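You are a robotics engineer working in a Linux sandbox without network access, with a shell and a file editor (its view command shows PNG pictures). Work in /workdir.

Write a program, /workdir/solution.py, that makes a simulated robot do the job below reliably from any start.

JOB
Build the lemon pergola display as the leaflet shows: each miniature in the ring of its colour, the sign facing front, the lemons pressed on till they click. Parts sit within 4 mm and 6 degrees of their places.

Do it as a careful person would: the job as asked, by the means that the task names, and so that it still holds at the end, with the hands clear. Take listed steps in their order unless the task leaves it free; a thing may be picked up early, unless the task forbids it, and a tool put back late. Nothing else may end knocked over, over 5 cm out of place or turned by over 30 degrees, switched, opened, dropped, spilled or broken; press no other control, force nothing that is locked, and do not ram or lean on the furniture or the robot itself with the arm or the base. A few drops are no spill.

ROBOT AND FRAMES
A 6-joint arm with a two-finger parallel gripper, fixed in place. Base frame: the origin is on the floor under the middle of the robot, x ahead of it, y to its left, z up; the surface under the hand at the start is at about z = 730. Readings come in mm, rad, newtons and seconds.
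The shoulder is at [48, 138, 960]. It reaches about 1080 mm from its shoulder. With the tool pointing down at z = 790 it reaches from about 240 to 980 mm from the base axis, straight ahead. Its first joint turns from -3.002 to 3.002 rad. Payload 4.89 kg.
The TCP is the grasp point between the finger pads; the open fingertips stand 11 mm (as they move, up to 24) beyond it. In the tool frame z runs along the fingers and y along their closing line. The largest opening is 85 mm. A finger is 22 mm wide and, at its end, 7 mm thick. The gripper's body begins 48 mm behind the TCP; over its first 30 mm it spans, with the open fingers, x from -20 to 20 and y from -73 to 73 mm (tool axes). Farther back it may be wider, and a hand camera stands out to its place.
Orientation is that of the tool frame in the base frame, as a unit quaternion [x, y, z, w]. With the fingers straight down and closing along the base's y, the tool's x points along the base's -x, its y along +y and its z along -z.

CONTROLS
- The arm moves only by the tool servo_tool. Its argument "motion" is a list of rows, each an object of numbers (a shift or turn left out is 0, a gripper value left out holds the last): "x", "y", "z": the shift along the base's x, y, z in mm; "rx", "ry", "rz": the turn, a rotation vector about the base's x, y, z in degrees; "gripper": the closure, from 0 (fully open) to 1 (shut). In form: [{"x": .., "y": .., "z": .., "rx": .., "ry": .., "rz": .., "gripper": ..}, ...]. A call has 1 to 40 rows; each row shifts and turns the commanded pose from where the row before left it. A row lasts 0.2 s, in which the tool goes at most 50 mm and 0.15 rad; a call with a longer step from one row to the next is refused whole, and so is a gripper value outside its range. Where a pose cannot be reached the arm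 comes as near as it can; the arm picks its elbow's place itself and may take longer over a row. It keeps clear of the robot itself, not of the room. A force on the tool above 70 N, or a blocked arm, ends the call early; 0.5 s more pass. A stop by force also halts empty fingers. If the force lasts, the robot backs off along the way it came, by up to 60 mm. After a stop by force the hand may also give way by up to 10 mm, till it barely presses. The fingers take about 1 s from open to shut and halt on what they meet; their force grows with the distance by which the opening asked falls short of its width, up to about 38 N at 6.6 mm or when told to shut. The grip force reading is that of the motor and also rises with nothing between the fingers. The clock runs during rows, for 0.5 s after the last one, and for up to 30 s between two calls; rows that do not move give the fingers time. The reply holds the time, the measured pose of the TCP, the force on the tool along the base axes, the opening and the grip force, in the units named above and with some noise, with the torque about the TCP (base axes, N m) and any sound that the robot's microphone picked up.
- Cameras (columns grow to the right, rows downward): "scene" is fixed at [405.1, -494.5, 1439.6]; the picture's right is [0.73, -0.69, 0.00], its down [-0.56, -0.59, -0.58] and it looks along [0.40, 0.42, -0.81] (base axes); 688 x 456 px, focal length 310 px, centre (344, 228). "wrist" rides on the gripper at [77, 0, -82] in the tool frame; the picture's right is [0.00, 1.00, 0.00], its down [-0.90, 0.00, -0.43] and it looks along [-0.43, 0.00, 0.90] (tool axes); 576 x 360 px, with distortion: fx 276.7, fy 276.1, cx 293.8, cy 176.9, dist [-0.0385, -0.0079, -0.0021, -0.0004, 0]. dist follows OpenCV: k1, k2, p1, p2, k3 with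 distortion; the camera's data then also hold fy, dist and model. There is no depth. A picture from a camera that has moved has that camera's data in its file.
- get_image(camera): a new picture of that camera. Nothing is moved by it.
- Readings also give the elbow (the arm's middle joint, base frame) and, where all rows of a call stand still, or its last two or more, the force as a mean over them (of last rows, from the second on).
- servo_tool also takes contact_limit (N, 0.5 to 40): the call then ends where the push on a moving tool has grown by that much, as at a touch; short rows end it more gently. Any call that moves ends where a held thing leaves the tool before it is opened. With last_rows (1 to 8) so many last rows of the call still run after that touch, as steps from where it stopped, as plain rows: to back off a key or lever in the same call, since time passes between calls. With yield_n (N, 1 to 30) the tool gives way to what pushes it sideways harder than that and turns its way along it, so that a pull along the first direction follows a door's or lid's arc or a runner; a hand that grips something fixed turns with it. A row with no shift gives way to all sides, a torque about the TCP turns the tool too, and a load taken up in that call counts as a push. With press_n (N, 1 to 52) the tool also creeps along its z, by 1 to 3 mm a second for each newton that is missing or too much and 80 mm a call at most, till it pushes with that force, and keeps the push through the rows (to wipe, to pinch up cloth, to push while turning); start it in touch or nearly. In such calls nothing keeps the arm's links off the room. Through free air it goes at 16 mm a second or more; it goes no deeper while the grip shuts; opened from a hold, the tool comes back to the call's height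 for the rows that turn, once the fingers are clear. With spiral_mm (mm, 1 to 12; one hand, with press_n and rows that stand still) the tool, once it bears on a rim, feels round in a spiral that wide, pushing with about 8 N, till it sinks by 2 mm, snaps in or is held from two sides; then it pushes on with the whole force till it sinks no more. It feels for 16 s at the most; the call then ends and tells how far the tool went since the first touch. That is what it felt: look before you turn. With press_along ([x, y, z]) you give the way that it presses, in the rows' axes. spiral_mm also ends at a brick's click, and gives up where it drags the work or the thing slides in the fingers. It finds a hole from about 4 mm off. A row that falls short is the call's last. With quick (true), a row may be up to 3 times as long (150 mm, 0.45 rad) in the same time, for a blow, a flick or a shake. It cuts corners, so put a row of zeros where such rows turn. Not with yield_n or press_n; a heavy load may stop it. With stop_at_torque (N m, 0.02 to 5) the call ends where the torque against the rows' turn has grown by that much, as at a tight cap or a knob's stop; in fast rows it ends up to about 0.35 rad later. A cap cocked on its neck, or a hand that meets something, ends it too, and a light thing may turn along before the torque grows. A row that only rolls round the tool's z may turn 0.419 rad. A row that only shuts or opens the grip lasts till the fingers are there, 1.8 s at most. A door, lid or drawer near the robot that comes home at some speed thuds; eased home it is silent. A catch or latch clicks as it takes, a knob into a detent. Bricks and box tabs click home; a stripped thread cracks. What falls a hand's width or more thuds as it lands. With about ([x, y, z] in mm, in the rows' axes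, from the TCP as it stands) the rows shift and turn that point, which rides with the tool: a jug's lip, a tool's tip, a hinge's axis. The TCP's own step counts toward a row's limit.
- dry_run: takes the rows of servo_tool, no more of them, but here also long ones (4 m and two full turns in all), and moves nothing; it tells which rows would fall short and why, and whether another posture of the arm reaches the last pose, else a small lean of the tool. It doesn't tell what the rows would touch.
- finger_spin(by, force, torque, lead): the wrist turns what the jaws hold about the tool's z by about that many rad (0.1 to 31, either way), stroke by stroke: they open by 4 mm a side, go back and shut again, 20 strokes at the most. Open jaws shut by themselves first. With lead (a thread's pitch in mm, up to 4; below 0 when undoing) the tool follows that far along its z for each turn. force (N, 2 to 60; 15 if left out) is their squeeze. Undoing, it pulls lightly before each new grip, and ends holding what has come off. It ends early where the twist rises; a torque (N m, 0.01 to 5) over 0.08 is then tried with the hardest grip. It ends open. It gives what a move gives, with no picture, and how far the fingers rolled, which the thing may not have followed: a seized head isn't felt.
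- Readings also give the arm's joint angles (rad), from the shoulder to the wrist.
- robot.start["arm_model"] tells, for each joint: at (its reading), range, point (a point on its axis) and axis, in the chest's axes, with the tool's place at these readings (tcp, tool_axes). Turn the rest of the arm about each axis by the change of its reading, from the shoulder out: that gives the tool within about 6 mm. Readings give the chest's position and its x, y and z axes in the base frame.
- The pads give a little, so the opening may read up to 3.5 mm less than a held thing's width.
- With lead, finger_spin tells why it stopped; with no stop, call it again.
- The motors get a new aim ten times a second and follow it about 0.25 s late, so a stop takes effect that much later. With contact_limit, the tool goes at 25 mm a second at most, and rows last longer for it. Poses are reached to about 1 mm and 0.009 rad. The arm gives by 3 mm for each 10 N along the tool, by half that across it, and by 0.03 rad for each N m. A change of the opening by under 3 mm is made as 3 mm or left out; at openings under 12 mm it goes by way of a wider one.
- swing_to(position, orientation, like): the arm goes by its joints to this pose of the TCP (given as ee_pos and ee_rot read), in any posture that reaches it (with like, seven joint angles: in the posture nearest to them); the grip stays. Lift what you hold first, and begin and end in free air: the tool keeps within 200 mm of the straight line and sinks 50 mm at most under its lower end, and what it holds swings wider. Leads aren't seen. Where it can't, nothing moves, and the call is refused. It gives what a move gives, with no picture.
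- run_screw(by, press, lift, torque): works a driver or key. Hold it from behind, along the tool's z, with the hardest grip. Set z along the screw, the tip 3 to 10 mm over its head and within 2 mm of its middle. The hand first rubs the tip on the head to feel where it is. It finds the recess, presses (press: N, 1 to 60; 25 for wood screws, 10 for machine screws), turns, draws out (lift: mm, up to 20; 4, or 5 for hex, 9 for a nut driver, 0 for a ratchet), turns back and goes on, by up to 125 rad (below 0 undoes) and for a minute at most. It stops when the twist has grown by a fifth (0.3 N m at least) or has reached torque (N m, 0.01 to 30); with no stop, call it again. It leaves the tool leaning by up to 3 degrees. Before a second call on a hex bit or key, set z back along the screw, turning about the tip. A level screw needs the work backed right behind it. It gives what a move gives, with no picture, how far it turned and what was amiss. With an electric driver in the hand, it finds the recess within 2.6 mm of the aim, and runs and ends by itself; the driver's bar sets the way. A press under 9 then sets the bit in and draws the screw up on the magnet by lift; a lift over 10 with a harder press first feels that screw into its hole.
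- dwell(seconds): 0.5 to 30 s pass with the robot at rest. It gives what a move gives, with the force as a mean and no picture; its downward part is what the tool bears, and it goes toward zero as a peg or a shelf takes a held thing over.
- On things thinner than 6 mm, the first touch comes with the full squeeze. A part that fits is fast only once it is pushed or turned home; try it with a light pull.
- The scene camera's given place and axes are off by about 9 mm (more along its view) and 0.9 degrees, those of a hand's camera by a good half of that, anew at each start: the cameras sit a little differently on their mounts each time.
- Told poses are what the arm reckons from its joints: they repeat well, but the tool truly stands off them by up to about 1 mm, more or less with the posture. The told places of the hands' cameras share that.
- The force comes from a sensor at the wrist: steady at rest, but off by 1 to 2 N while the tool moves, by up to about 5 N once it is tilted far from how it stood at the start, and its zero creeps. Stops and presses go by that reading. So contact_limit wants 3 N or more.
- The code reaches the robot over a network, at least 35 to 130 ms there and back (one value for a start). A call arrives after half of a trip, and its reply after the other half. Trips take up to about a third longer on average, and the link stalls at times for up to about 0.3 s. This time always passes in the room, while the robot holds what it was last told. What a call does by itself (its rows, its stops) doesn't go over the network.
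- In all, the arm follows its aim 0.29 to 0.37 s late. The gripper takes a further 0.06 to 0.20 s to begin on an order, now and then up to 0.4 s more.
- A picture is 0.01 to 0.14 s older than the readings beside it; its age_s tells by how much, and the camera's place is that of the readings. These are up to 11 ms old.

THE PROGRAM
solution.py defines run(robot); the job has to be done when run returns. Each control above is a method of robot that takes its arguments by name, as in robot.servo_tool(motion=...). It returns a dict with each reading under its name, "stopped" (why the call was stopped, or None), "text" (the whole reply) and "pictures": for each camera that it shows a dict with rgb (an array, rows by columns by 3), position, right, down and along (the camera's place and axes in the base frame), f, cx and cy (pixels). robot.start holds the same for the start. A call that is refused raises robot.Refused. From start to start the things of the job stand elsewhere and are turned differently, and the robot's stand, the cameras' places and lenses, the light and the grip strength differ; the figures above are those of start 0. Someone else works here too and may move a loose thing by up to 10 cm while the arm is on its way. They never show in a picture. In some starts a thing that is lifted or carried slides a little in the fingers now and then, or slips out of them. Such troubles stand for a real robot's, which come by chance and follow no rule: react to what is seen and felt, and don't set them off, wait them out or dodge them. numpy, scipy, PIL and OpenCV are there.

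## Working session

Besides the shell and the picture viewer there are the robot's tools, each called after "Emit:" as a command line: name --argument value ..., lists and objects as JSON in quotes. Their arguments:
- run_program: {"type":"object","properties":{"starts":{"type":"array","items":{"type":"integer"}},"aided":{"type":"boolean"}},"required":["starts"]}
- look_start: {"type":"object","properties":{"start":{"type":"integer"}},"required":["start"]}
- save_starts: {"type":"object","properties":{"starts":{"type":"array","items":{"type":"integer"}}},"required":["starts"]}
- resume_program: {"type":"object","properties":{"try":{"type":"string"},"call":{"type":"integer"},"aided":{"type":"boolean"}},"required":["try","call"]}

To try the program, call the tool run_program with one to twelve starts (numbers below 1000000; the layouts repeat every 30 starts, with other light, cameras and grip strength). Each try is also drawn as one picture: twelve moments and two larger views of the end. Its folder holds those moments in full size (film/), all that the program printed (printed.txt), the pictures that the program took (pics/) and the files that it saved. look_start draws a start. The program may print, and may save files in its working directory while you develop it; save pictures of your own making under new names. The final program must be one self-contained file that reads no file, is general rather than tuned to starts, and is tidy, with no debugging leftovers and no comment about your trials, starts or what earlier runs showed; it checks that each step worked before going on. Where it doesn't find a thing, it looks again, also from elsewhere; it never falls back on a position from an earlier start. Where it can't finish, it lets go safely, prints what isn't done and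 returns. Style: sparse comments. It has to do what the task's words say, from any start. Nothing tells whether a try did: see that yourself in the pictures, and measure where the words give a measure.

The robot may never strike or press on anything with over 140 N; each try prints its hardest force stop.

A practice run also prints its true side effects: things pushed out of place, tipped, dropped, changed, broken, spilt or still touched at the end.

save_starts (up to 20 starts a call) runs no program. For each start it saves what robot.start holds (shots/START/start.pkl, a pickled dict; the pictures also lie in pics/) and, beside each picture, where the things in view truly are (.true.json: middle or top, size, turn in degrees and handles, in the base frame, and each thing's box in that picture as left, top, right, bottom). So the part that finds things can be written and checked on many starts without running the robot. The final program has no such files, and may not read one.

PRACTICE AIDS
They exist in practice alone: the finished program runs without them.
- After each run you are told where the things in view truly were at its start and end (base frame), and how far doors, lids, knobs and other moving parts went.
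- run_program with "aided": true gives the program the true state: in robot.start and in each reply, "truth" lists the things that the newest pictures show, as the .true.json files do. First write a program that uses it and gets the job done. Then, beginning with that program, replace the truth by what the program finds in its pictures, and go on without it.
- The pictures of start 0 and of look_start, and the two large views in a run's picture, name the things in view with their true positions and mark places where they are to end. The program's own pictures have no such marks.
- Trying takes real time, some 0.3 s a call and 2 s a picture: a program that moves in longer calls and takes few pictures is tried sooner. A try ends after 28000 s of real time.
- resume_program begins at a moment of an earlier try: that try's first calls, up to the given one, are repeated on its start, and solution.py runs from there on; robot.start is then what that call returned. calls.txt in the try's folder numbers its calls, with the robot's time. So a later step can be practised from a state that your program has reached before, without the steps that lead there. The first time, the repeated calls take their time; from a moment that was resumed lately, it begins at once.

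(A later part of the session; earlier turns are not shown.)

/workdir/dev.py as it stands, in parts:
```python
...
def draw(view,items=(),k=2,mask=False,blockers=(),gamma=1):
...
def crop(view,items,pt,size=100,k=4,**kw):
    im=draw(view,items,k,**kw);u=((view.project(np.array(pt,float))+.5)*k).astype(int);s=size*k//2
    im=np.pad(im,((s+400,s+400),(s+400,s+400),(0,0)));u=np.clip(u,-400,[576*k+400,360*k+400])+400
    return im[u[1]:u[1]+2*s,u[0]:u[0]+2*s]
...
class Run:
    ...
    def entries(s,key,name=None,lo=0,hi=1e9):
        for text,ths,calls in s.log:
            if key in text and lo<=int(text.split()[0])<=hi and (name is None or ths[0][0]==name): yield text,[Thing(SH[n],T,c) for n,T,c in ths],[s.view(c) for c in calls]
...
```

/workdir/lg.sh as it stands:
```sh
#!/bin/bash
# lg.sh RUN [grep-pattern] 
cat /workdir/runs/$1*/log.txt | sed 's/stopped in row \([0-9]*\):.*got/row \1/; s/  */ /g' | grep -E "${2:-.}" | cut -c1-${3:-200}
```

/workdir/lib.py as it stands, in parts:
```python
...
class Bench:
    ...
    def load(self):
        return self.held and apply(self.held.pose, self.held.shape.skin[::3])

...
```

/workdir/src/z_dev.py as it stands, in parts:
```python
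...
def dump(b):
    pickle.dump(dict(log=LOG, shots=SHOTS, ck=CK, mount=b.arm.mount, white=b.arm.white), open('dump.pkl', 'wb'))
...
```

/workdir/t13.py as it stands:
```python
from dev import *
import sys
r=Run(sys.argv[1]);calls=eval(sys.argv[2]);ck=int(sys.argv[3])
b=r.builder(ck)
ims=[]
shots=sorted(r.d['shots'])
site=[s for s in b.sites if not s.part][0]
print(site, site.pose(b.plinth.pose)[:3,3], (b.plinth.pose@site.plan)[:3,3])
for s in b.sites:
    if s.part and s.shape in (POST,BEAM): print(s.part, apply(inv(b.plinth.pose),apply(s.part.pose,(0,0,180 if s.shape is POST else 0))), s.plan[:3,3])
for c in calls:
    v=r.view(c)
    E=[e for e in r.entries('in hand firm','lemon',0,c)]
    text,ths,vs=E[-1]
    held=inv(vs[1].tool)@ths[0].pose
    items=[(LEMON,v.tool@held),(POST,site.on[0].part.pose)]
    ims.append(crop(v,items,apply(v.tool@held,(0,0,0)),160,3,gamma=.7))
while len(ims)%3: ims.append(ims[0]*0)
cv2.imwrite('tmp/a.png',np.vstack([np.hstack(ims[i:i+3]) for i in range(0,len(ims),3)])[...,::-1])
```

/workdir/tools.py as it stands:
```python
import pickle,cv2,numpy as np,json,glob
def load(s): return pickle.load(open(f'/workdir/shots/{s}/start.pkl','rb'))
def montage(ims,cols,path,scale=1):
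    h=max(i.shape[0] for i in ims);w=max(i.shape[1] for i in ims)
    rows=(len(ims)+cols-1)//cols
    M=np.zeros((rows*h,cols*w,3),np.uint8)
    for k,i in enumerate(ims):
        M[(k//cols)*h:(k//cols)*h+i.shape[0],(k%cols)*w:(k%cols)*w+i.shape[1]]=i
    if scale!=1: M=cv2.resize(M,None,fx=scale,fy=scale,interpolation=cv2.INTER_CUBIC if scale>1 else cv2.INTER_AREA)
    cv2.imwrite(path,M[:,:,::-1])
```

```bash
cd /workdir && ./lg.sh 021_start7 '^ ?(4[0-9]|5[0-9]|15[0-9]|16[0-9]|17[0-9]|20[0-9]|21[0-9]|29[0-9]|30[0-9]|43[0-9]) ' 190 | grep -v -E 'creep'; ./lg.sh 021_start0 '^ ?(23[0-9]|24[0-9]|27[0-9]|54[5-9]|55[0-9]) ' 190 | grep -v -E 'creep'
```

```text
 43 90.5 in hand firm [-0.5 -0.2 -0.0] [0.1 -0.0 -0.0] merit 0.56
 43 90.5 in hand slid [-1.5 -0.3 1.2] [0.2 0.0 -0.0] merit 0.62
 43 90.5 track [0.2 -0.1 0.0] -0.00 [0.95 290]
 45 91.7 track [0.0 -0.2 0.2] -0.02 [0.95 285]
 47 95.7 lowered high 4.61 [-0.0 -0.2] [-0.2 0.0 0.8] [-0.0 -0.0 0.0]
 48 97.4 pushed high 1.91 [0.6 -0.0] [0.3 -0.1 -1.4] [0.0 -0.1 0.0]
 49 99.6 STOP None [-5.9 1.5 24.0] [0.3 0.2 14.6] []
 49 99.6 pushed hard high -0.39 [0.7 -0.2] [-5.9 1.5 24.0] [0.1 0.2 0.0]
 52 104.9 STOP None [-0.5 0.0 -0.6] [-0.5 0.4 -13.2] []
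 55 107.7 track [-0.0 0.1 -0.2] -0.05 [0.93 425]
 55 107.7 measure yellow miniature [-0.0 0.5 0.3] 0.20 merit 0.65
 55 107.7 --- checkpoint 1 cpu 32.98
 59 116.6 inspect orange miniature [794.3 273.7 789.1] [0.6 -0.4 0.1] tilt 0.29 merit 0.60
 59 116.6 plan 0.11 tilts 0.29 0.00 open 32 [-0.0 0.0 105.7]
 154 270.1 lowered high 0.87 [0.4 0.4] [0.6 0.2 -0.1] [-0.1 0.1 0.0]
 159 276.4 track [-0.2 0.2 0.0] 0.00 [0.95 309]
 159 276.4 measure red miniature [-0.6 0.7 0.6] 0.24 merit 0.65
 159 276.4 --- checkpoint 5 cpu 37.80
 163 286.4 inspect sign [733.7 -582.8 758.0] [-0.4 0.8 -0.1] tilt 3.61 merit 0.56
 163 286.4 plan 7.44 tilts 3.61 0.00 open 12 [-12.0 0.0 56.8]
 166 294.7 hover [-0.3 -0.5 -0.4] merit 0.84
 168 299.9 shut 4.80 [0.1 -0.3 0.6] [1.1 0.5 0.1]
 169 302.4 TROUBLE there is no clear way for the arm
 173 304.8 in hand firm [-0.1 0.2 -0.0] [0.1 0.0 0.0] merit 0.61
 173 304.8 in hand slid [1.0 0.2 2.1] [0.3 6.0 0.1] merit 0.56
 175 310.6 set down 10.81
 201 341.9 surveyed 15 15 [-0.1 -0.1 0.2]
 201 341.9 --- checkpoint 5 cpu 53.68
 205 360.4 inspect sign [734.1 -583.9 758.1] [0.7 -1.1 -1.9] tilt 3.23 merit 0.83
 205 360.4 plan 7.31 tilts 3.23 0.00 open 12 [-12.0 -0.0 56.8]
 208 371.7 hover [0.0 -0.2 -0.1] merit 0.83
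 210 377.0 shut 5.20 [1.9 2.5 1.0] [-0.5 0.8 0.1]
 211 379.4 TROUBLE there is no clear way for the arm
 215 381.8 in hand firm [0.1 -0.2 -0.0] [-0.1 0.0 -0.2] merit 0.51
 215 381.8 in hand slid [-1.8 -0.4 0.9] [0.3 -2.7 -0.3] merit 0.51
 291 510.9 inspect sign [738.9 -584.5 764.3] [-0.5 -0.2 -0.4] tilt 5.96 merit 0.76
 291 510.9 plan 7.48 tilts 13.32 15.00 open 19 [-6.4 0.0 58.8]
 294 517.8 hover [0.1 0.1 0.0] merit 0.76
 296 523.3 shut 5.50 [0.5 3.5 0.8] [-0.1 1.1 -0.4]
 301 533.0 in hand firm [-0.1 0.1 0.0] [0.2 0.0 0.0] merit 0.51
 301 533.0 in hand slid [-1.1 0.1 0.1] [0.6 -0.6 -0.1] merit 0.74
 301 533.0 track [0.2 0.2 -0.1] -0.03 [0.95 105]
 303 534.7 track [-0.3 -0.4 0.1] 0.03 [0.89 44]
 306 539.8 lowered high 7.22 [0.1 0.1] [1.1 0.6 -0.4] [-0.1 0.2 -0.1]
 307 541.9 pushed high -0.69 [0.4 -0.2] [1.5 -0.4 0.8] [-0.1 0.3 -0.1]
 433 759.3 track [0.0 -0.5 0.3] 0.03 [0.95 119]
 433 759.3 measure beam [-0.2 -0.0 0.2] 0.60 merit 0.79
 433 759.3 --- checkpoint 11 cpu 95.68
 437 767.4 inspect beam [997.0 -493.7 738.0] [-0.8 0.3 0.4] tilt 0.63 merit 0.86
 437 767.4 TROUBLE the beam can't be taken
 230 427.4 lowered high 0.16 [0.4 0.0] [-0.7 -0.1 0.5] [0.0 -0.1 0.0]
 235 434.2 track [-0.2 -0.1 0.0] 0.03 [0.92 201]
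 235 434.2 measure post [0.3 0.2 0.0] 0.19 merit 0.82
 235 434.2 --- checkpoint 8 cpu 54.21
 239 440.6 inspect post [751.7 249.8 831.1] [0.2 -0.2 -0.2] tilt 0.23 merit 0.81
 239 440.6 plan 0.25 tilts 0.23 0.00 open 28 [-0.0 0.0 145.8]
 242 448.2 hover [0.0 0.1 0.0] merit 0.78
 244 453.1 shut 13.60 [-0.6 0.5 0.3] [-0.6 0.4 1.1]
 246 457.1 STOP stopped in row 5: the held thing left the tool; the commanded pose is now the measured one [-0.4 0.1 -0.3] [220.6 309.1 -31.5] [stopped in row 5: the held thing left the tool
 246 457.1 TROUBLE the arm was stopped on its way (stopped in row 5: the held thing left the tool; the commanded pose is now the measured one)
 270 482.0 surveyed 12 12 [0.1 -0.0 0.2]
 270 482.0 --- checkpoint 8 cpu 76.84
 274 510.5 inspect post [750.7 250.8 830.8] [0.3 -0.2 -0.9] tilt 0.46 merit 0.78
 274 510.5 plan 0.15 tilts 0.46 0.00 open 28 [-0.0 0.0 145.8]
 277 519.9 hover [-0.0 -0.0 0.0] merit 0.77
 279 524.9 shut 13.90 [-0.6 0.2 0.7] [0.2 -0.4 1.7]
 548 991.9 track [0.2 -0.1 -0.3] -0.01 [0.85 102]
 548 991.9 measure lemon [0.1 -0.0 0.4] 2.07 merit 0.45
 548 991.9 --- checkpoint 19 cpu 101.17
 552 998.9 inspect lemon [729.0 29.5 744.6] [-0.7 -0.4 -0.0] tilt 102.21 merit 0.45
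 552 998.9 TROUBLE the lemon can't be taken
```

```bash
cd /workdir && ./lg.sh 021_start1 '^ ?(4[6-9][0-9]|5[0-9][0-9]|6[0-6][0-9]) ' 150 | grep -v -E 'creep|track' | head -90; cat > t15.py <<'E'
from dev import *
r=Run('021_start0');ims=[]
for text,ths,vs in r.entries('inspect','lemon',552,552):
    ims=[draw(v,[(t.shape,t.pose) for t in ths],1) for v in vs]
r=Run('021_start7')
for text,ths,vs in r.entries('inspect','sign',163,163):
    ims+=[draw(v,[(t.shape,t.pose) for t in ths],1) for v in vs]
for text,ths,vs in r.entries('inspect','beam',437,437):
    ims+=[draw(v,[(t.shape,t.pose) for t in ths],1) for v in vs]
cv2.imwrite('tmp/a.png',np.vstack([np.hstack(ims[i:i+2]) for i in range(0,len(ims),2)])[...,::-1])
E
python3 t15.py
```

```text
 460 780.6 in hand firm [0.1 0.0 0.7] [-0.0 0.1 0.0] merit 0.10
 460 780.6 in hand slid [0.2 -0.1 1.9] [0.0 0.0 -0.0] merit 0.12
 467 788.1 lowered high 10.93 [-0.6 -0.5] [-1.8 0.1 -0.4] [0.1 0.0 -0.3]
 472 792.1 in hand firm [0.0 -0.0 0.2] [0.0 -0.1 -0.0] merit 0.12
 472 792.1 in hand slid [-0.9 -0.2 3.5] [0.0 0.7 -0.0] merit 0.15
 479 799.8 lowered high 10.72 [0.0 0.3] [-1.9 0.2 0.0] [0.1 0.0 -0.3]
 484 803.8 in hand firm [-0.0 -0.0 -0.0] [0.0 -0.0 -0.0] merit 0.11
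 484 803.8 in hand slid [-0.7 -0.2 3.5] [0.0 0.1 0.0] merit 0.14
 490 810.5 lowered high 10.60 [-0.0 0.0] [-1.9 0.3 -0.3] [0.1 0.0 -0.3]
 491 811.8 pushed high 10.49 [-0.5 0.2] [-1.8 0.4 0.2] [0.1 0.0 -0.3]
 492 814.9 pushed hard high -8.57 [0.0 -0.7] [-1.4 -1.2 1.8] [0.1 0.1 -0.3]
 498 819.0 in hand firm [0.0 -0.0 0.3] [0.0 -0.2 -0.0] merit 0.14
 498 819.0 in hand slid [0.5 -0.4 3.0] [0.0 0.2 -0.0] merit 0.15
 505 828.1 lowered high -1.85 [-0.3 -0.6] [-1.8 0.5 -1.4] [0.1 0.0 -0.3]
 506 829.6 pushed high -8.44 [-0.4 -1.1] [-0.9 -1.2 3.7] [0.1 0.0 -0.3]
 507 830.9 pushed hard high -9.05 [-1.1 -0.6] [-1.8 -1.7 19.8] [0.5 0.4 -0.4]
 513 835.2 in hand firm [0.0 -0.1 0.1] [-0.0 0.0 -0.0] merit 0.20
 513 835.2 in hand slid [0.6 -0.1 -1.4] [-0.0 -1.8 -0.0] merit 0.20
 519 843.9 lowered high -6.07 [-0.1 -0.6] [-1.1 -0.1 0.2] [0.1 0.0 -0.2]
 520 845.0 pushed high -8.44 [-0.1 -0.0] [-0.7 -0.9 5.4] [0.1 0.1 -0.3]
 521 846.3 pushed hard high -9.32 [-0.6 -0.0] [-1.8 -1.5 22.9] [0.5 0.4 -0.3]
 527 850.6 in hand firm [0.0 -0.0 0.1] [-0.0 -0.1 -0.0] merit 0.19
 527 850.6 in hand slid [-0.1 -0.2 1.8] [0.0 1.0 0.0] merit 0.21
 534 858.4 lowered high 9.43 [-0.8 0.6] [-1.9 0.4 0.4] [0.1 0.0 -0.3]
 535 859.7 pushed high 8.78 [-1.0 0.7] [-1.6 0.1 -1.7] [0.1 0.0 -0.3]
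 536 861.9 pushed hard high 0.45 [-1.1 0.2] [-2.0 0.2 -0.2] [0.1 0.0 -0.3]
 542 868.8 measure lemon [1.2 0.3 1.8] 2.03 merit 0.59
 548 884.9 touch 0.47 [-0.7 -0.2 1.0]
 549 886.8 SOUND heard: snap
 549 886.8 press 20 high -0.93 [-0.3 0.4 18.9] 1
 553 892.4 measure lemon [1.3 -0.5 -0.6] 1.24 merit 0.61
 553 892.4 --- checkpoint 17 cpu 103.60
 557 899.9 inspect lemon [592.4 343.9 753.1] [0.1 -0.1 0.7] tilt 83.81 merit 0.54
 557 899.9 plan 4.96 tilts 38.81 45.00 open 44 [-12.0 0.0 32.0]
 560 906.9 hover [-0.1 0.1 -0.2] merit 0.56
 562 911.9 shut 29.00 [-1.0 0.6 -0.6] [0.1 -0.6 0.1]
 567 920.7 in hand firm [-0.1 -0.0 -0.3] [-0.0 -0.5 0.0] merit 0.19
 567 920.7 in hand slid [-1.3 -0.1 1.9] [-0.0 -0.8 0.0] merit 0.23
 571 927.2 lowered high 1.99 [0.3 -0.1] [-0.4 0.0 1.0] [-0.0 -0.0 0.1]
 572 928.8 SOUND heard: snap
 572 928.8 pushed high 0.40 [0.4 -0.2] [0.0 0.1 0.1] [-0.1 -0.1 -0.0]
 577 934.3 measure lemon [0.4 0.3 -0.4] 2.14 merit 0.47
 577 934.3 --- checkpoint 18 cpu 105.74
 581 940.7 inspect lemon [826.4 287.5 745.1] [-1.0 -0.4 1.1] tilt 96.43 merit 0.51
 581 940.7 plan 6.87 tilts 36.43 60.00 open 44 [-14.7 0.0 28.5]
 584 947.5 hover [0.0 -0.0 -0.2] merit 0.53
 586 952.5 shut 30.00 [-0.6 -0.2 0.2] [0.7 -0.2 0.5]
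 592 966.1 in hand firm [-0.1 0.0 -0.0] [0.0 1.4 -0.0] merit 0.23
 592 966.1 in hand slid [-1.9 0.1 3.1] [0.0 1.8 -0.0] merit 0.33
 597 971.5 lowered high 14.32 [0.0 -0.4] [-0.5 -1.0 0.4] [0.0 -0.1 0.2]
 602 975.8 in hand firm [-0.0 -0.0 -0.1] [0.0 -0.2 -0.0] merit 0.34
 602 975.8 in hand slid [-0.0 -0.0 -0.1] [0.0 0.0 -0.0] merit 0.34
 606 980.3 lowered high 14.44 [0.1 -0.2] [-1.2 -0.9 0.7] [0.0 -0.1 0.2]
 611 984.6 in hand firm [0.1 -0.0 0.4] [-0.0 -0.1 0.0] merit 0.31
 611 984.6 in hand slid [0.2 -0.1 0.3] [-0.0 -0.2 0.0] merit 0.31
 618 991.9 lowered high 14.06 [-0.4 0.2] [-1.1 -1.2 0.9] [0.1 -0.1 0.2]
 619 1009.2 spiral high 13.83 [0.3 -1.4] [-0.8 -0.9 7.6] s: [-0.188, 0.354, 0.0, 2.505, 3.756, 2.32, 0.499]
 624 1013.5 in hand firm [0.1 -0.0 0.2] [0.0 0.0 -0.0] merit 0.34
 624 1013.5 in hand slid [0.6 0.0 -0.5] [0.0 -0.0 -0.0] merit 0.34
 628 1017.9 lowered high 13.65 [-0.4 -0.3] [-1.2 -1.1 0.8] [0.1 -0.1 0.2]
 629 1035.2 spiral high 13.44 [0.3 -1.0] [-1.1 -1.2 6.1] : [-0.182, 0.342, 0.0, 2.496, 3.709, 2.335, 0.531]
 634 1039.5 in hand firm [0.1 -0.1 0.1] [0.0 -0.1 0.0] merit 0.35
 634 1039.5 in hand slid [0.7 -0.2 -0.9] [0.0 -0.2 0.0] merit 0.38
 641 1046.6 lowered high 13.50 [-0.2 -1.0] [-1.1 -1.2 0.7] [0.1 -0.1 0.2]
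 642 1063.9 spiral high 13.20 [2.1 3.3] [-1.0 -1.6 8.6] es: [-0.194, 0.346, 0.0, 2.517, 3.77, 2.285, 0.476]
 647 1068.2 in hand firm [-0.0 -0.0 -0.5] [0.0 -1.0 0.0] merit 0.34
 647 1068.2 in hand slid [0.1 -0.0 -0.8] [-0.0 -1.0 0.0] merit 0.34
 654 1075.2 lowered high 13.87 [-0.9 0.4] [-0.7 -1.6 0.7] [0.1 -0.1 0.2]
 655 1092.5 spiral high 13.60 [-0.5 6.0] [-1.2 -1.0 7.7] es: [-0.175, 0.326, 0.0, 2.505, 3.693, 2.32, 0.522]
 656 1094.6 TROUBLE the lemon does not go in
 661 1106.1 in hand firm [0.1 0.1 0.2] [-0.0 -0.2 -0.0] merit 0.42
 661 1106.1 in hand slid [0.8 0.1 -1.0] [-0.0 -0.4 0.0] merit 0.44
 664 1113.7 set down -1.69
```

View /workdir/tmp/a.png

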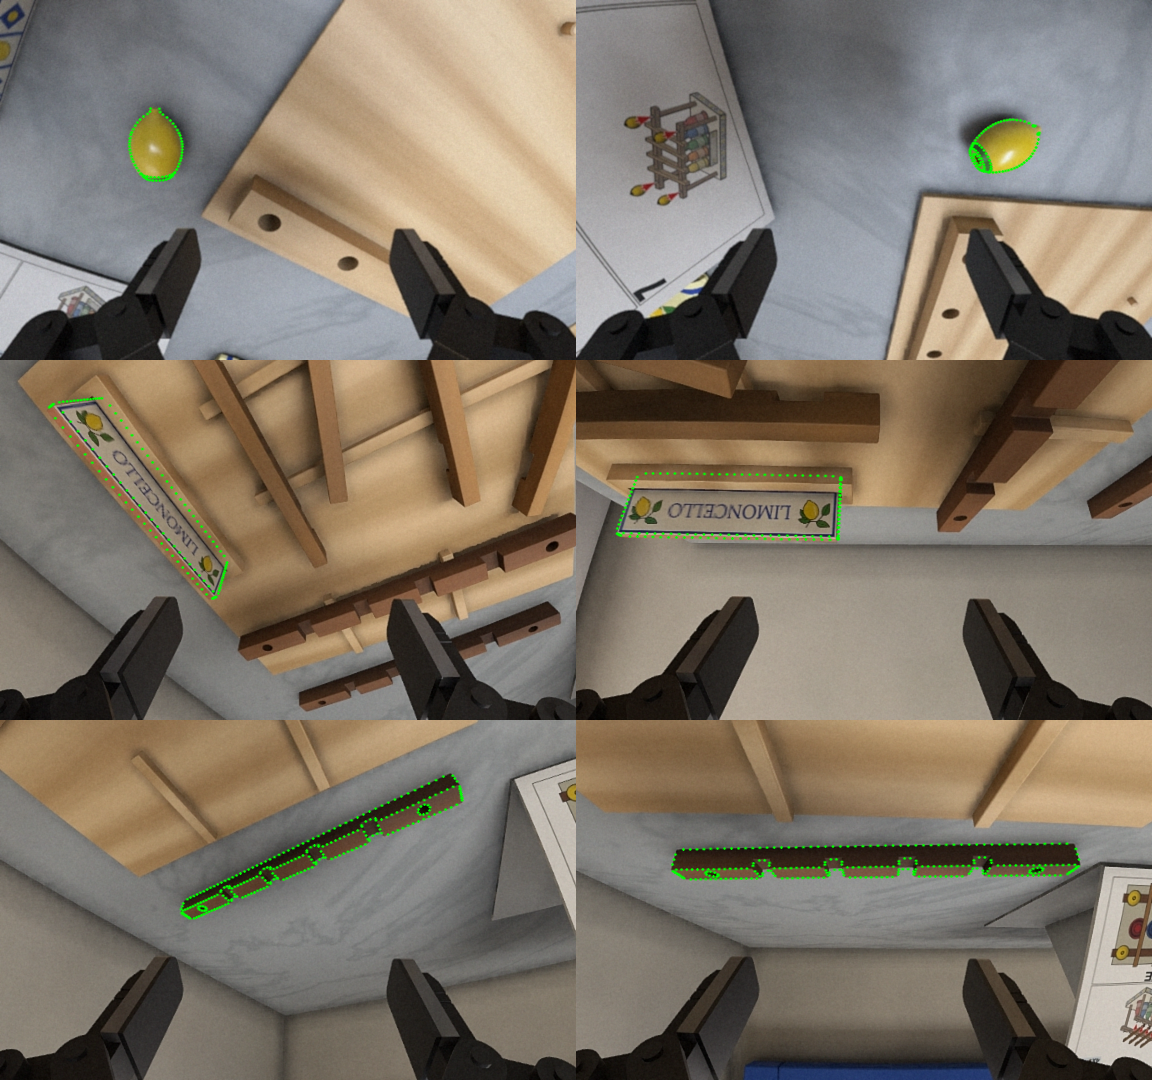

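```bash
cd /workdir && ./lg.sh 021_start1 '^ ?(4[45][0-9]) ' 150 | grep -v -E 'creep|track'; python3 - <<'E'
import pickle
d=pickle.load(open('/workdir/runs/021_start1/dump.pkl','rb'));print(sorted(d['ck']))
E
python3 t13.py 021_start1 "[460,462,498,592,594,602]" 446
```

```text
 441 749.9 lowered high 0.38 [0.4 0.2] [-0.6 0.1 0.1] [-0.0 -0.1 0.0]
 446 755.4 measure rafter [0.2 0.3 -0.7] 1.67 merit 0.77
 446 755.4 --- checkpoint 16 cpu 99.80
 450 762.0 inspect lemon [493.4 109.0 744.7] [-6.5 0.9 -4.8] tilt 91.62 merit 0.40
 450 762.0 plan 8.67 tilts 16.62 75.00 open 44 [16.4 0.0 24.4]
 453 767.1 hover [-0.1 0.2 -0.1] merit 0.24
 455 771.9 shut 30.40 [-0.2 0.0 0.5] [-0.3 0.7 -0.8]
[29, 55, 78, 101, 127, 150, 197, 223, 249, 273, 299, 322, 345, 371, 397, 423, 446, 553, 577, 688, 716, 742]
lemon at (-110, -55) on the plinth [ 590.13 -209.29  908.57] [ 590.34 -210.09  908.57]
post [-109.6   -54.28  158.06] [-110.  -55.  -22.]
post [109.88 -53.89 158.21] [110. -55. -22.]
post [-110.39   55.43  157.67] [-110.   55.  -22.]
post [110.1   55.04 157.84] [110.  55. -22.]
beam [  0.69 -54.47 143.19] [  0. -55. 143.]
beam [ -0.09  54.86 143.05] [  0.  55. 143.]
```

View /workdir/tmp/a.png

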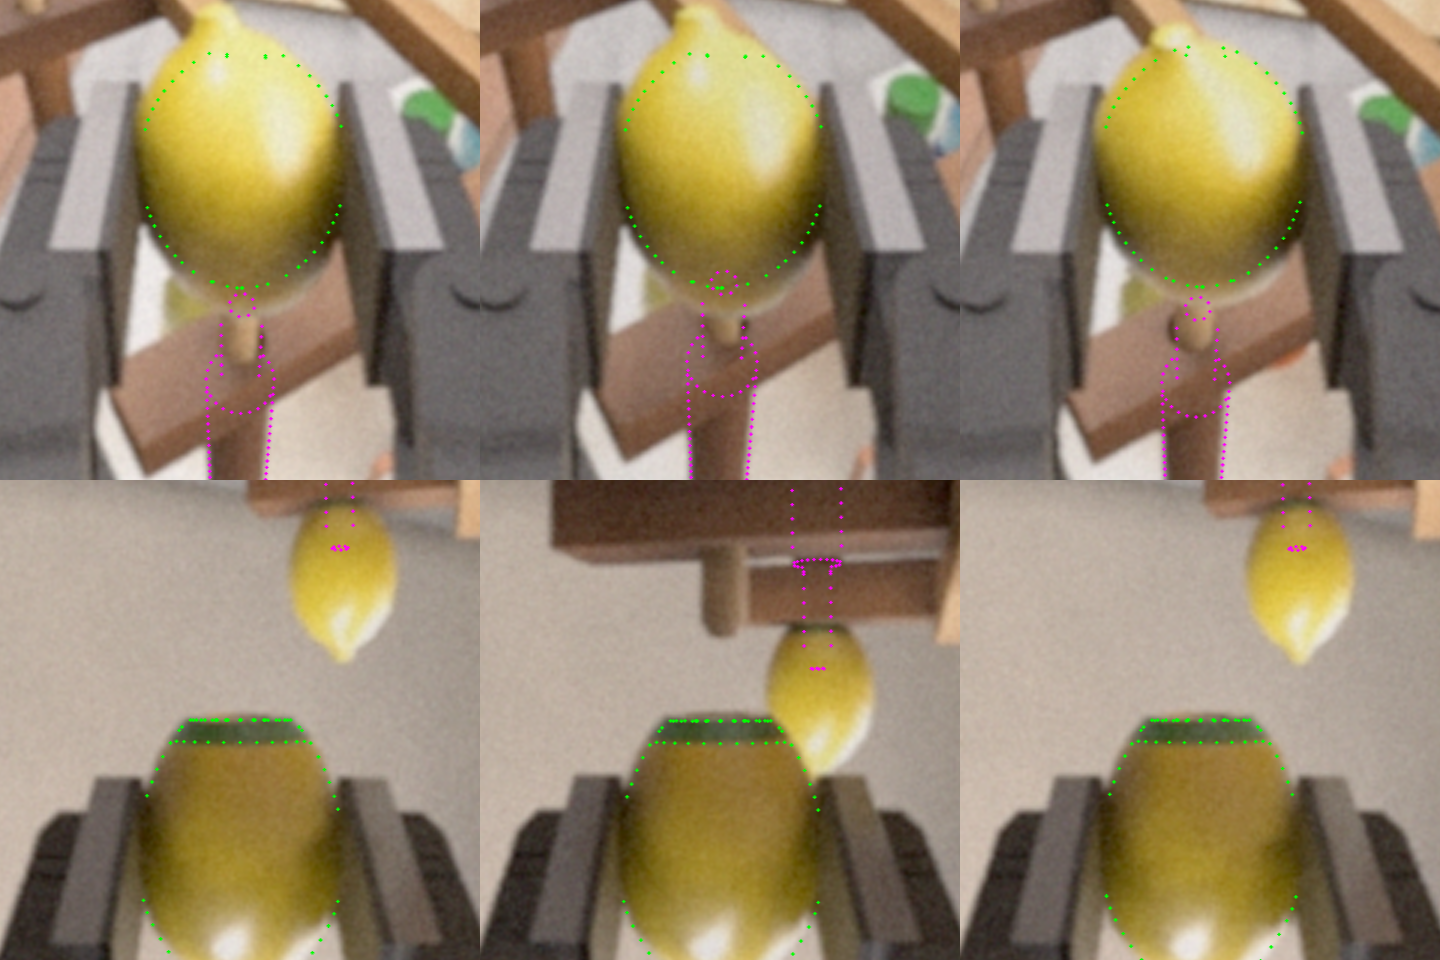

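```bash
cd /workdir && cat > t15.py <<'E'
from dev import *
r=Run('021_start1');ims=[]
for key,c in (('inspect',450),('hover',453)):
  for text,ths,vs in r.entries(key,'lemon',c,c):
    ims+=[crop(v,[(t.shape,t.pose) for t in ths],ths[0].middle,120,4,gamma=.7) for v in vs]
    full=[draw(v,[(t.shape,t.pose) for t in ths],1) for v in vs] if key=='inspect' else full
top=np.hstack(ims);bot=np.hstack(full);bot=np.pad(bot,((0,0),(0,top.shape[1]-bot.shape[1]),(0,0)))
cv2.imwrite('tmp/a.png',np.vstack([top,bot])[...,::-1])
E
python3 t15.py; cat src/d_find.py
```

```text
# ---------------------------------------------------------------- finding things

class Thing:
    """A shape at a pose; miniatures also have a colour."""

    def __init__(self, shape, pose, colour=None):
        self.shape, self.pose, self.colour = shape, pose, colour

    @property
    def boxes(self):
        return moved(self.pose, self.shape.boxes)

    @property
    def middle(self):
        return apply(self.pose, self.shape.middle)

    def __str__(self):
        return f"{self.colour} {self.shape.name}" if self.colour else self.shape.name


def boxes_of(things):
    return [b for thing in things for b in thing.boxes]


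class Ground:
    """A grid over a rectangle of the table, on which pictures are laid out flat."""

    def __init__(self, low, high, step):
        self.step, self.pixels = step, {}
        self.xy = np.stack(np.meshgrid(*[np.arange(a, b, step) for a, b in zip(low, high)], indexing="ij"), -1)

    def flat(self, view, image, z):
        if (view, z) not in self.pixels:
            self.pixels[view, z] = view.project(np.dstack([self.xy, np.full(self.xy.shape[:2], z)])).astype(np.float32)
        return sample(image, self.pixels[view, z])

    def blend(self, views, image_of, z, sharpness=4, least=1e-6):
        """The mean of the views' images on the plane at z; near and steep views count most."""
        total, weight = 0, least
        for view in views:
            height = view.eye[2] - z
            w = (300 * height / (((self.xy - view.eye[:2]) ** 2).sum(2) + height ** 2)) ** sharpness
            w = (w * self.flat(view, view.free, z)).astype(np.float32)[..., None]
            total, weight = total + w * np.atleast_3d(self.flat(view, image_of(view), z)), weight + w
        return np.squeeze(total / weight)

    def votes(self, views, tint, z):
        return self.blend(views, lambda view: view.tint(tint), z, 1, 0.3)

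    def disc(self, outer, inner=-1.0):
        n = int(outer / self.step) + 1
        r = np.hypot(*np.mgrid[-n:n + 1, -n:n + 1]) * self.step
        kernel = ((r <= outer) & (r > inner)).astype(np.float32)
        return kernel / kernel.sum()

    def peaks(self, merit, apart, count, least):
        tops = np.argwhere((merit == ndimage.maximum_filter(merit, int(2 * apart / self.step) + 1)) & (merit > least))
        return sorted(map(tuple, tops), key=lambda top: -merit[top])[:count]

    def spots(self, image, radius, count, least, z):
        """The places of round bright spots."""
        merit = (cv2.filter2D(image, -1, self.disc(radius))
                 - 0.5 * cv2.filter2D(image, -1, self.disc(2.8 * radius, 2 * radius)))
        return [shift(*self.xy[top], z) for top in self.peaks(merit, 1.2 * radius, count, least)]

    def patches(self, image, inner, outer, yaws, count, apart, z):
        """The poses at which the rectangle inner is brighter than the rest of the rectangle outer."""
        n = int(np.hypot(*np.abs(outer).reshape(2, 2).max(1)) / self.step) + 2
        grid = np.moveaxis(np.mgrid[-n:n + 1, -n:n + 1], 0, -1) * self.step
        best, best_yaw = np.zeros(image.shape), np.zeros(image.shape)
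        for yaw in yaws:
            x, y = np.moveaxis(grid @ turn(Z, yaw)[:2, :2], -1, 0)
            a, b = (np.clip(np.min([x - r[0], r[1] - x, y - r[2], r[3] - y], 0) / self.step + 0.5, 0, 1)
                    for r in (inner, outer))
            merit = cv2.filter2D(image.astype(np.float32), -1, a / a.sum() - (b - a) / (b - a).sum())
            best_yaw[merit > best] = yaw
            best = np.maximum(best, merit)
        return [shift(*self.xy[top], z) @ turn(Z, best_yaw[top]) for top in self.peaks(best, apart, count, 1e-3)]


def nearest_views(views, shape, T, count=4, blockers=()):
    points = apply(T, shape.skin[::len(shape.skin) // 30 + 1])
    merits = [view.sees(points, blockers).mean() / norm(view.eye - points.mean(0)) for view in views]
    return [views[k] for k in np.argsort(merits)[::-1][:count] if merits[k] > 0]


def find_plinth(view, z):
    """The plinth's pose in one view, from its row of rings, its holes and its slot."""
    ground = Ground(view.eye[:2] - [350, 600], view.eye[:2] + [600, 600], 2.0)
    pale = ground.flat(view, view.smooth.min(2), z)
    shown = cv2.erode(ground.flat(view, view.free, z), np.ones((5, 5)))

    def darker(inner, outer):
        return np.clip(cv2.filter2D(pale, -1, outer) / (cv2.filter2D(pale, -1, inner) + 5) - 1, -0.3, 0.6) * shown

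    ring = np.minimum(darker(ground.disc(20.6, 16), ground.disc(27, 22)), darker(ground.disc(20.6, 16), ground.disc(12)))
    spot = darker(ground.disc(5), ground.disc(14, 9))
    ring, spot = cv2.dilate(ring, np.ones((3, 3))), cv2.dilate(spot, np.ones((5, 5)))
    marks = [(ring, p, 2) for p in RINGS] + [(spot, p, 1) for p in HOLES]
    marks += [(spot, (x, SLOT_Y), 1) for x in (-50, -25, 0, 25, 50)]
    best = (-np.inf, None)
    for yaw in range(0, 360, 3):
        R = turn(Z, yaw)
        merit = sum(weight * np.roll(image, -np.rint(R[:2, :2] @ p / ground.step).astype(int), (0, 1))
                    for image, p, weight in marks)
        if merit.max() > best[0]:
            best = merit.max(), shift(*ground.xy[np.unravel_index(merit.argmax(), merit.shape)], z) @ R
    return fit(PLINTH, best[1], [view], (6, 6, 6, 0.01, 0.01, 0.05), scan=8)


def find_plinth_again(views, plinth, blockers):
    """The pose of a plinth that may have been shifted, with parts on it; blockers are given in its frame."""
    ground = Ground(plinth[:2, 3] - 330, plinth[:2, 3] + 330, 3.0)
    pale, yaw = ground.blend(views, lambda view: view.log.min(2), plinth[2, 3]), round(heading(plinth[:, 0]))
    seeds = ground.patches(pale, (-130, 130, -80, 80), (-145, 145, -95, 95), range(yaw - 44, yaw + 45, 2), 3, 20, plinth[2, 3])
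    fits = [fit(PLINTH, T, nearest_views(views, PLINTH, T), (8, 8, 0.3, 0, 0, 0.04), 10, moved(T, blockers))
            for T in [plinth] + seeds]
    T, merit = max(fits, key=lambda f: f[1])
    if merit < 0.4:
        raise Trouble("the plinth is not to be seen")
    return T


def find_fixtures(views, near, z):
    """The table, the leaflet and the two trays, for the bench around the point near."""
    ground = Ground(near[:2] - [400, 800], near[:2] + [520, 800], 4.0)
    image = ground.blend(views, lambda view: view.log, z)
    across, along = (norm(np.gradient(image, axis=k), axis=2) for k in (0, 1))
    x = ground.xy[:, 0, 0]
    front = x[(np.quantile(across[:, 70:-70], 0.3, axis=1) * (x < near[0])).argmax()]
    sides = np.quantile(along[(x > front + 10) & (x < front + 400)], 0.3, axis=0)
    middle = ground.xy[0, (sides[:-300] + sides[300:]).argmax() + 150, 1]
    table = fit(TABLE, shift(front, middle, z), views, (6, 6, 0.1, 0, 0, 0.01), scan=8)[0]
    top = (ground.xy[..., 0] > front) & (np.abs(ground.xy[..., 1] - middle) < 595)
    back = top & (ground.xy[..., 0] > front + 300) & (norm(ground.xy - near[:2], axis=2) > 160)

    def best(shape, seeds):
        fits = [fit(shape, T, nearest_views(views, shape, T), (14, 14, 0.1, 0, 0, 0.04), scan=28) for T in seeds]
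        T, merit = max(fits, key=lambda f: f[1], default=(None, 0))
        if merit < 0.3:
            raise Trouble(f"the {shape.name} is not to be seen")
        return Thing(shape, T)

    pale, warm = image.min(2), image[..., 0] - image[..., 2]
    edges = ground.patches(back * np.maximum(pale - np.median(pale[back]), 0), (-208, 208, 8, 24), (-232, 232, -16, 24),
                           range(-130, -49, 2), 10, 16, z)
    boards = ground.patches(top * np.clip(warm - np.median(warm[top]), 0, 0.25), (-142, 142, -148, 148),
                            (-165, 165, -170, 170), range(0, 180, 5), 3, 120, z)
    boards = [T @ turn(Z, a) for T in boards for a in range(0, 360, 90)]
    return Thing(TABLE, table), best(LEAFLET, edges), best(RACK_TRAY, boards), best(RAIL_TRAY, boards)


def resting(shape, place, R, boxes, steepest=0.3):
    """The pose of a shape turned by R with its middle over place, let down onto the boxes along place's x."""
    points = apply(R, shape.skin - shape.middle)
    along = np.linspace(-0.9, 0.9, 41) * points[:, 0].max() * (0.3 if shape is LEMON else 1)
    levels = np.arange(-1, 45, 2.0)
    probes = apply(place, [(x, 0, z) for x in along for z in levels])
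    heights = ((distances(boxes, probes) < 0).reshape(len(along), -1) * (levels + 1)).max(1)
    slopes = np.linspace(-steepest, steepest, 61) * (shape is not LEMON)
    centres = (heights - slopes[:, None] * along).max(1)
    k = (centres + np.abs(slopes)).argmin()
    return place @ shift(z=centres[k] - points[:, 2].min()) @ turn(Y, -np.degrees(slopes[k])) @ R @ shift(*-shape.middle)


def merit_of(thing, views, blockers):
    """How well the views bear out a thing: its outline's support, weighed by its colours."""
    own = [(B, half - 1.5) for B, half in thing.boxes] if thing.shape is SIGN else []
    colours = [tinted(views, apply(thing.pose, points), tint or thing.colour, list(blockers) + own)
               for tint, points in thing.shape.marks]
    bonus = 0.1 * sum(colours[1:])
    return (support(thing.shape, thing.pose, views, blockers)[0] + bonus) * np.clip(2 * colours[0] - 0.5, 0.1, 1)


def refit(thing, views, blockers=(), scan=0.0, doubt=1.0):
    """The thing moved onto the views' edges; doubt scales how far it may go."""
    shape = thing.shape
    prone = isinstance(shape, Turned) and thing.pose[2, 2] < 0.9
    slack = np.r_[6.0, 6.0, 2.0 if shape is SIGN else 6.0, (0.15, 0.1, 0) if prone else shape.wobble] * doubt
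    T = fit(shape, thing.pose, views, slack, scan, blockers, placed(thing.pose, thing.middle))[0]
    return Thing(shape, T, thing.colour)


def turned_over(thing):
    """The other ways in which a thing could lie in the same room."""
    about = thing.pose @ shift(*thing.shape.middle)
    return [Thing(thing.shape, about @ R @ shift(*-thing.shape.middle), thing.colour) for R in thing.shape.flips]


def identify(guesses, views, blockers, scan, thorough=False):
    """The best of several guesses at one thing, fitted, and its merit."""
    def ranked(things):
        return sorted(((merit_of(thing, views, blockers), thing) for thing in things), key=lambda r: -r[0])

    best = ranked([refit(guess, views, blockers, scan) for guess in guesses])[0][1]
    if best.shape is SIGN or (thorough and isinstance(best.shape, Block)):
        # Long parallel edges are easily taken for one another.
        jogs = [Thing(best.shape, best.pose @ shift(y=y, z=z)) for y in range(-8, 9, 4) for z in (-7, -2, 2, 7)]
        best = ranked([best] + [refit(jog, views, blockers) for jog in jogs])[0][1]
    return ranked([best] + [refit(other, views, blockers, 3.0) for other in turned_over(best)])[0][::-1]


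def ways_to_rest(shape, place, boxes):
    """The poses in which a beam, a rafter or a lemon may rest at a place."""
    if shape is LEMON:
        return [place @ shift(z=TRAY_HEIGHT)] + [resting(shape, place @ turn(Z, yaw), turn(Y, 90), boxes)
                                                 for yaw in range(0, 360, 30)]
    poses = [resting(shape, place, turn(X, roll), boxes, steepest)
             for roll in {BEAM: (0, 30, -30), RAFTER: (0, 90)}.get(shape, ()) for steepest in (0.02, 0.3)]
    return poses[::2] + [T for level, T in zip(poses[::2], poses[1::2]) if angle(T[:3, 0], level[:3, 0]) > 2]


def guesses_for(shape, colour, ground, views, fixtures, plinth, raised):
    """Where parts of a kind may be: for each spot, the ways in which one could rest there.

    raised is how far above the usual heights to look.
    """
    table_z, boxes = fixtures[0].pose[2, 3], boxes_of([*fixtures[2:], plinth])
    z, upright, prone = table_z + raised, np.eye(4), turn(Y, 90)

    def bars(tint, length, width, count):
        ridges = []
        for height in (12, 28 - raised / 2):
            dark = -ground.blend(views, lambda view: view.log[..., 2], z + height)
            ridge = cv2.morphologyEx(dark, cv2.MORPH_TOPHAT, (ground.disc(22) > 0).astype(np.uint8))
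            ridges.append(np.minimum(ridge, 0.8) * ground.votes(views, tint, z + height))
        x, y = length / 2, width / 2
        return ground.patches(np.sqrt(np.mean(ridges, 0)), (-x, x, -y, y), (-x - 30, x + 30, -y - 4, y + 4),
                              range(0, 180, 2), count, 8, table_z)

    def spots(tint, heights, radius, count, least):
        return ground.spots(np.min([ground.votes(views, tint, z + h) for h in heights], 0), radius, count, least, table_z)

    if shape is BOTTLE:
        for T in spots(colour, [106], 7, 2, 0.3):
            yield [resting(shape, T, upright, boxes)]
        for T in spots(colour, [19], 7, 3, 0.4):
            yield [resting(shape, T @ turn(Z, yaw) @ shift(x=-44), prone, boxes) for yaw in range(0, 360, 15)]
    elif shape is POST:
        for T in spots("dark", [55, 100, 145], 5, 7, 0.2):
            yield [T @ shift(z=TRAY_HEIGHT)]
        for T in bars("dark", 156, 14, 8):
            yield [resting(shape, T @ turn(Z, yaw) @ shift(x=15), prone, boxes) for yaw in (0, 180)]
    elif shape is LEMON:
        for T in spots("yellow", [21], 12, 9, 0.3):
            yield ways_to_rest(shape, T, boxes)
    elif shape is SIGN:
        yield [fixtures[3].pose @ HOLDER]
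        for T in ground.patches(ground.votes(views, "clay", z + 46), (-65, 65, -3, 3), (-85, 85, -9, 9),
                                range(0, 180, 3), 3, 10, table_z):
            yield [resting(shape, T, upright, boxes)]
    else:
        for T in bars(shape.marks[0][0], shape.size[0], 17, 6 if shape is BEAM else 16):
            yield ways_to_rest(shape, T, boxes)


def overlaps(thing, boxes):
    core = apply(thing.pose, thing.shape.middle + 0.6 * (thing.shape.skin - thing.shape.middle))
    return (distances(boxes, core) < 0).mean() > 0.08


def find_parts(wanted, views, fixtures, built, earlier=(), misses=()):
    """Looks for the wanted parts, given as (shape, colour); gives those that it finds.

    earlier: where parts were seen before; misses: finds that a near look did not bear out.
    """
    table = fixtures[0].pose[:3, 3]
    ground = Ground(table[:2] - [30, 600], table[:2] + [640, 600], 2.0)
    candidates, known, trays = [], boxes_of(built), boxes_of(fixtures[2:])
    for shape, colour in dict.fromkeys(wanted):
        count = wanted.count((shape, colour))
        for poses in chain(([t.pose] for t in earlier if (t.shape, t.colour) == (shape, colour)),
                           *(guesses_for(shape, colour, ground, views, fixtures, built[0], up) for up in (0, 22))):
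            if not count:
                break
            if distances(known, apply(poses[0], shape.middle)[None])[0] > 1:
                near = nearest_views(views, shape, poses[0], 4, known)
                thing, merit = identify([Thing(shape, T, colour) for T in poses], near, known + trays, 9.0)
                failed = sum(t.shape is shape and norm(t.middle - thing.middle) < 15 for t in misses)
                thing.merit = merit  # DEV
                if merit > shape.likely - 0.08 and thing.middle[0] > table[0] + 8:
                    candidates.append((merit - shape.likely - 0.15 * failed, thing))
                if merit > shape.likely + 0.2 and not failed and not overlaps(thing, known):
                    known, count = known + thing.boxes, count - 1
    found, wanted = [], list(wanted)
    for margin, thing in sorted(candidates, key=lambda c: -c[0]):
        if (thing.shape, thing.colour) in wanted and not overlaps(thing, boxes_of([*fixtures, *built, *found])):
            found.append(thing)
            wanted.remove((thing.shape, thing.colour))
    return found
```

View /workdir/tmp/a.png

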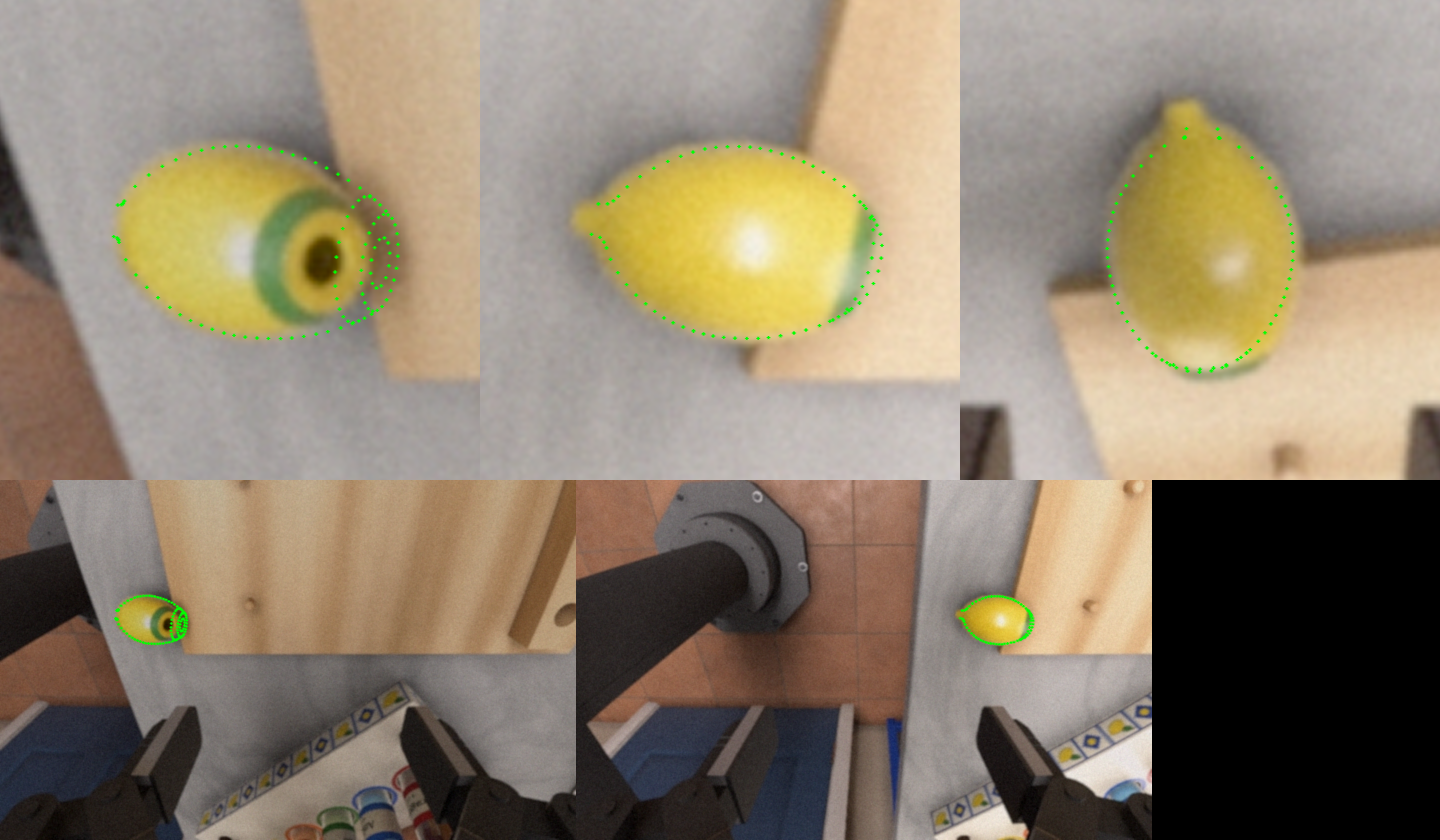

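```bash
cd /workdir && cat > t16.py <<'E'
from dev import *
import re,sys
for name in sorted(glob.glob('runs/02[1-9]_*')):
    d=pickle.load(open(name+'/dump.pkl','rb'));L=d['log'];prev=None
    for i,(text,ths,calls) in enumerate(L):
        if 'in hand firm' in text: prev=text
        if 'in hand slid' in text:
            f=float(prev.split()[-1]);s=float(text.split()[-1])
            if s>f+0.06 or s<0.4 and ths[0][0]!='lemon':
                nxt=[t for t,_,_ in L[i:i+12] if 'lowered' in t or 'set down' in t][:1]
                print(name[5:],ths[0][0],re.sub(' +',' ',text).replace('in hand slid',''),'firm',f,'|',nxt and ' '.join(nxt[0].split()[2:5]))
E
python3 t16.py
```

```text
021_start0 miniature  97 177.8  [-1.1 0.1 2.2] [0.2 -0.2 0.0] merit 0.68 firm 0.61 | []
021_start0 post  199 371.6  [-1.6 0.2 3.1] [0.1 2.4 -0.0] merit 0.67 firm 0.59 | []
021_start0 beam  333 622.4  [0.1 0.1 1.4] [0.0 0.2 0.1] merit 0.71 firm 0.59 | []
021_start0 beam  356 667.6  [-0.4 0.5 -0.8] [0.0 0.0 0.1] merit 0.81 firm 0.72 | []
021_start1 miniature  115 208.6  [-1.1 0.1 1.0] [-0.2 -0.6 -0.0] merit 0.65 firm 0.53 | []
021_start1 sign  176 303.6  [-0.5 -0.7 -0.1] [0.4 5.0 -0.0] merit 0.76 firm 0.51 | []
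021_start1 lemon  592 966.1  [-1.9 0.1 3.1] [0.0 1.8 -0.0] merit 0.33 firm 0.23 | []
021_start1 lemon  730 1220.1  [-0.9 -0.1 3.4] [0.0 -0.9 -0.0] merit 0.28 firm 0.17 | []
021_start3 miniature  43 88.9  [-1.6 0.2 2.1] [-0.1 0.4 0.0] merit 0.66 firm 0.59 | []
021_start3 sign  173 316.0  [0.4 0.1 -0.5] [0.2 -0.9 -0.1] merit 0.78 firm 0.7 | []
021_start3 beam  293 531.6  [0.1 -0.1 -1.6] [-0.0 0.1 -0.1] merit 0.67 firm 0.5 | []
021_start3 beam  319 578.7  [0.4 -0.1 -1.7] [-0.0 0.1 -0.1] merit 0.81 firm 0.57 | []
021_start3 rafter  438 802.3  [0.8 -0.1 -2.5] [0.0 -1.8 0.1] merit 0.74 firm 0.67 | []
021_start5 sign  166 302.7  [-0.4 0.1 1.2] [-0.4 -0.2 0.1] merit 0.78 firm 0.7 | []
021_start5 beam  317 576.9  [-0.0 0.3 -1.0] [0.1 1.2 -0.2] merit 0.78 firm 0.71 | []
021_start5 rafter  392 711.4  [1.1 0.1 -2.4] [-0.1 -1.8 0.1] merit 0.70 firm 0.63 | []
021_start7 miniature  95 171.8  [-1.7 0.0 2.1] [0.2 -0.1 -0.0] merit 0.67 firm 0.59 | []
021_start7 sign  258 456.7  [-0.2 -0.5 -4.8] [0.6 6.6 -0.3] merit 0.66 firm 0.59 | []
021_start7 sign  301 533.0  [-1.1 0.1 0.1] [0.6 -0.6 -0.1] merit 0.74 firm 0.51 | []
```

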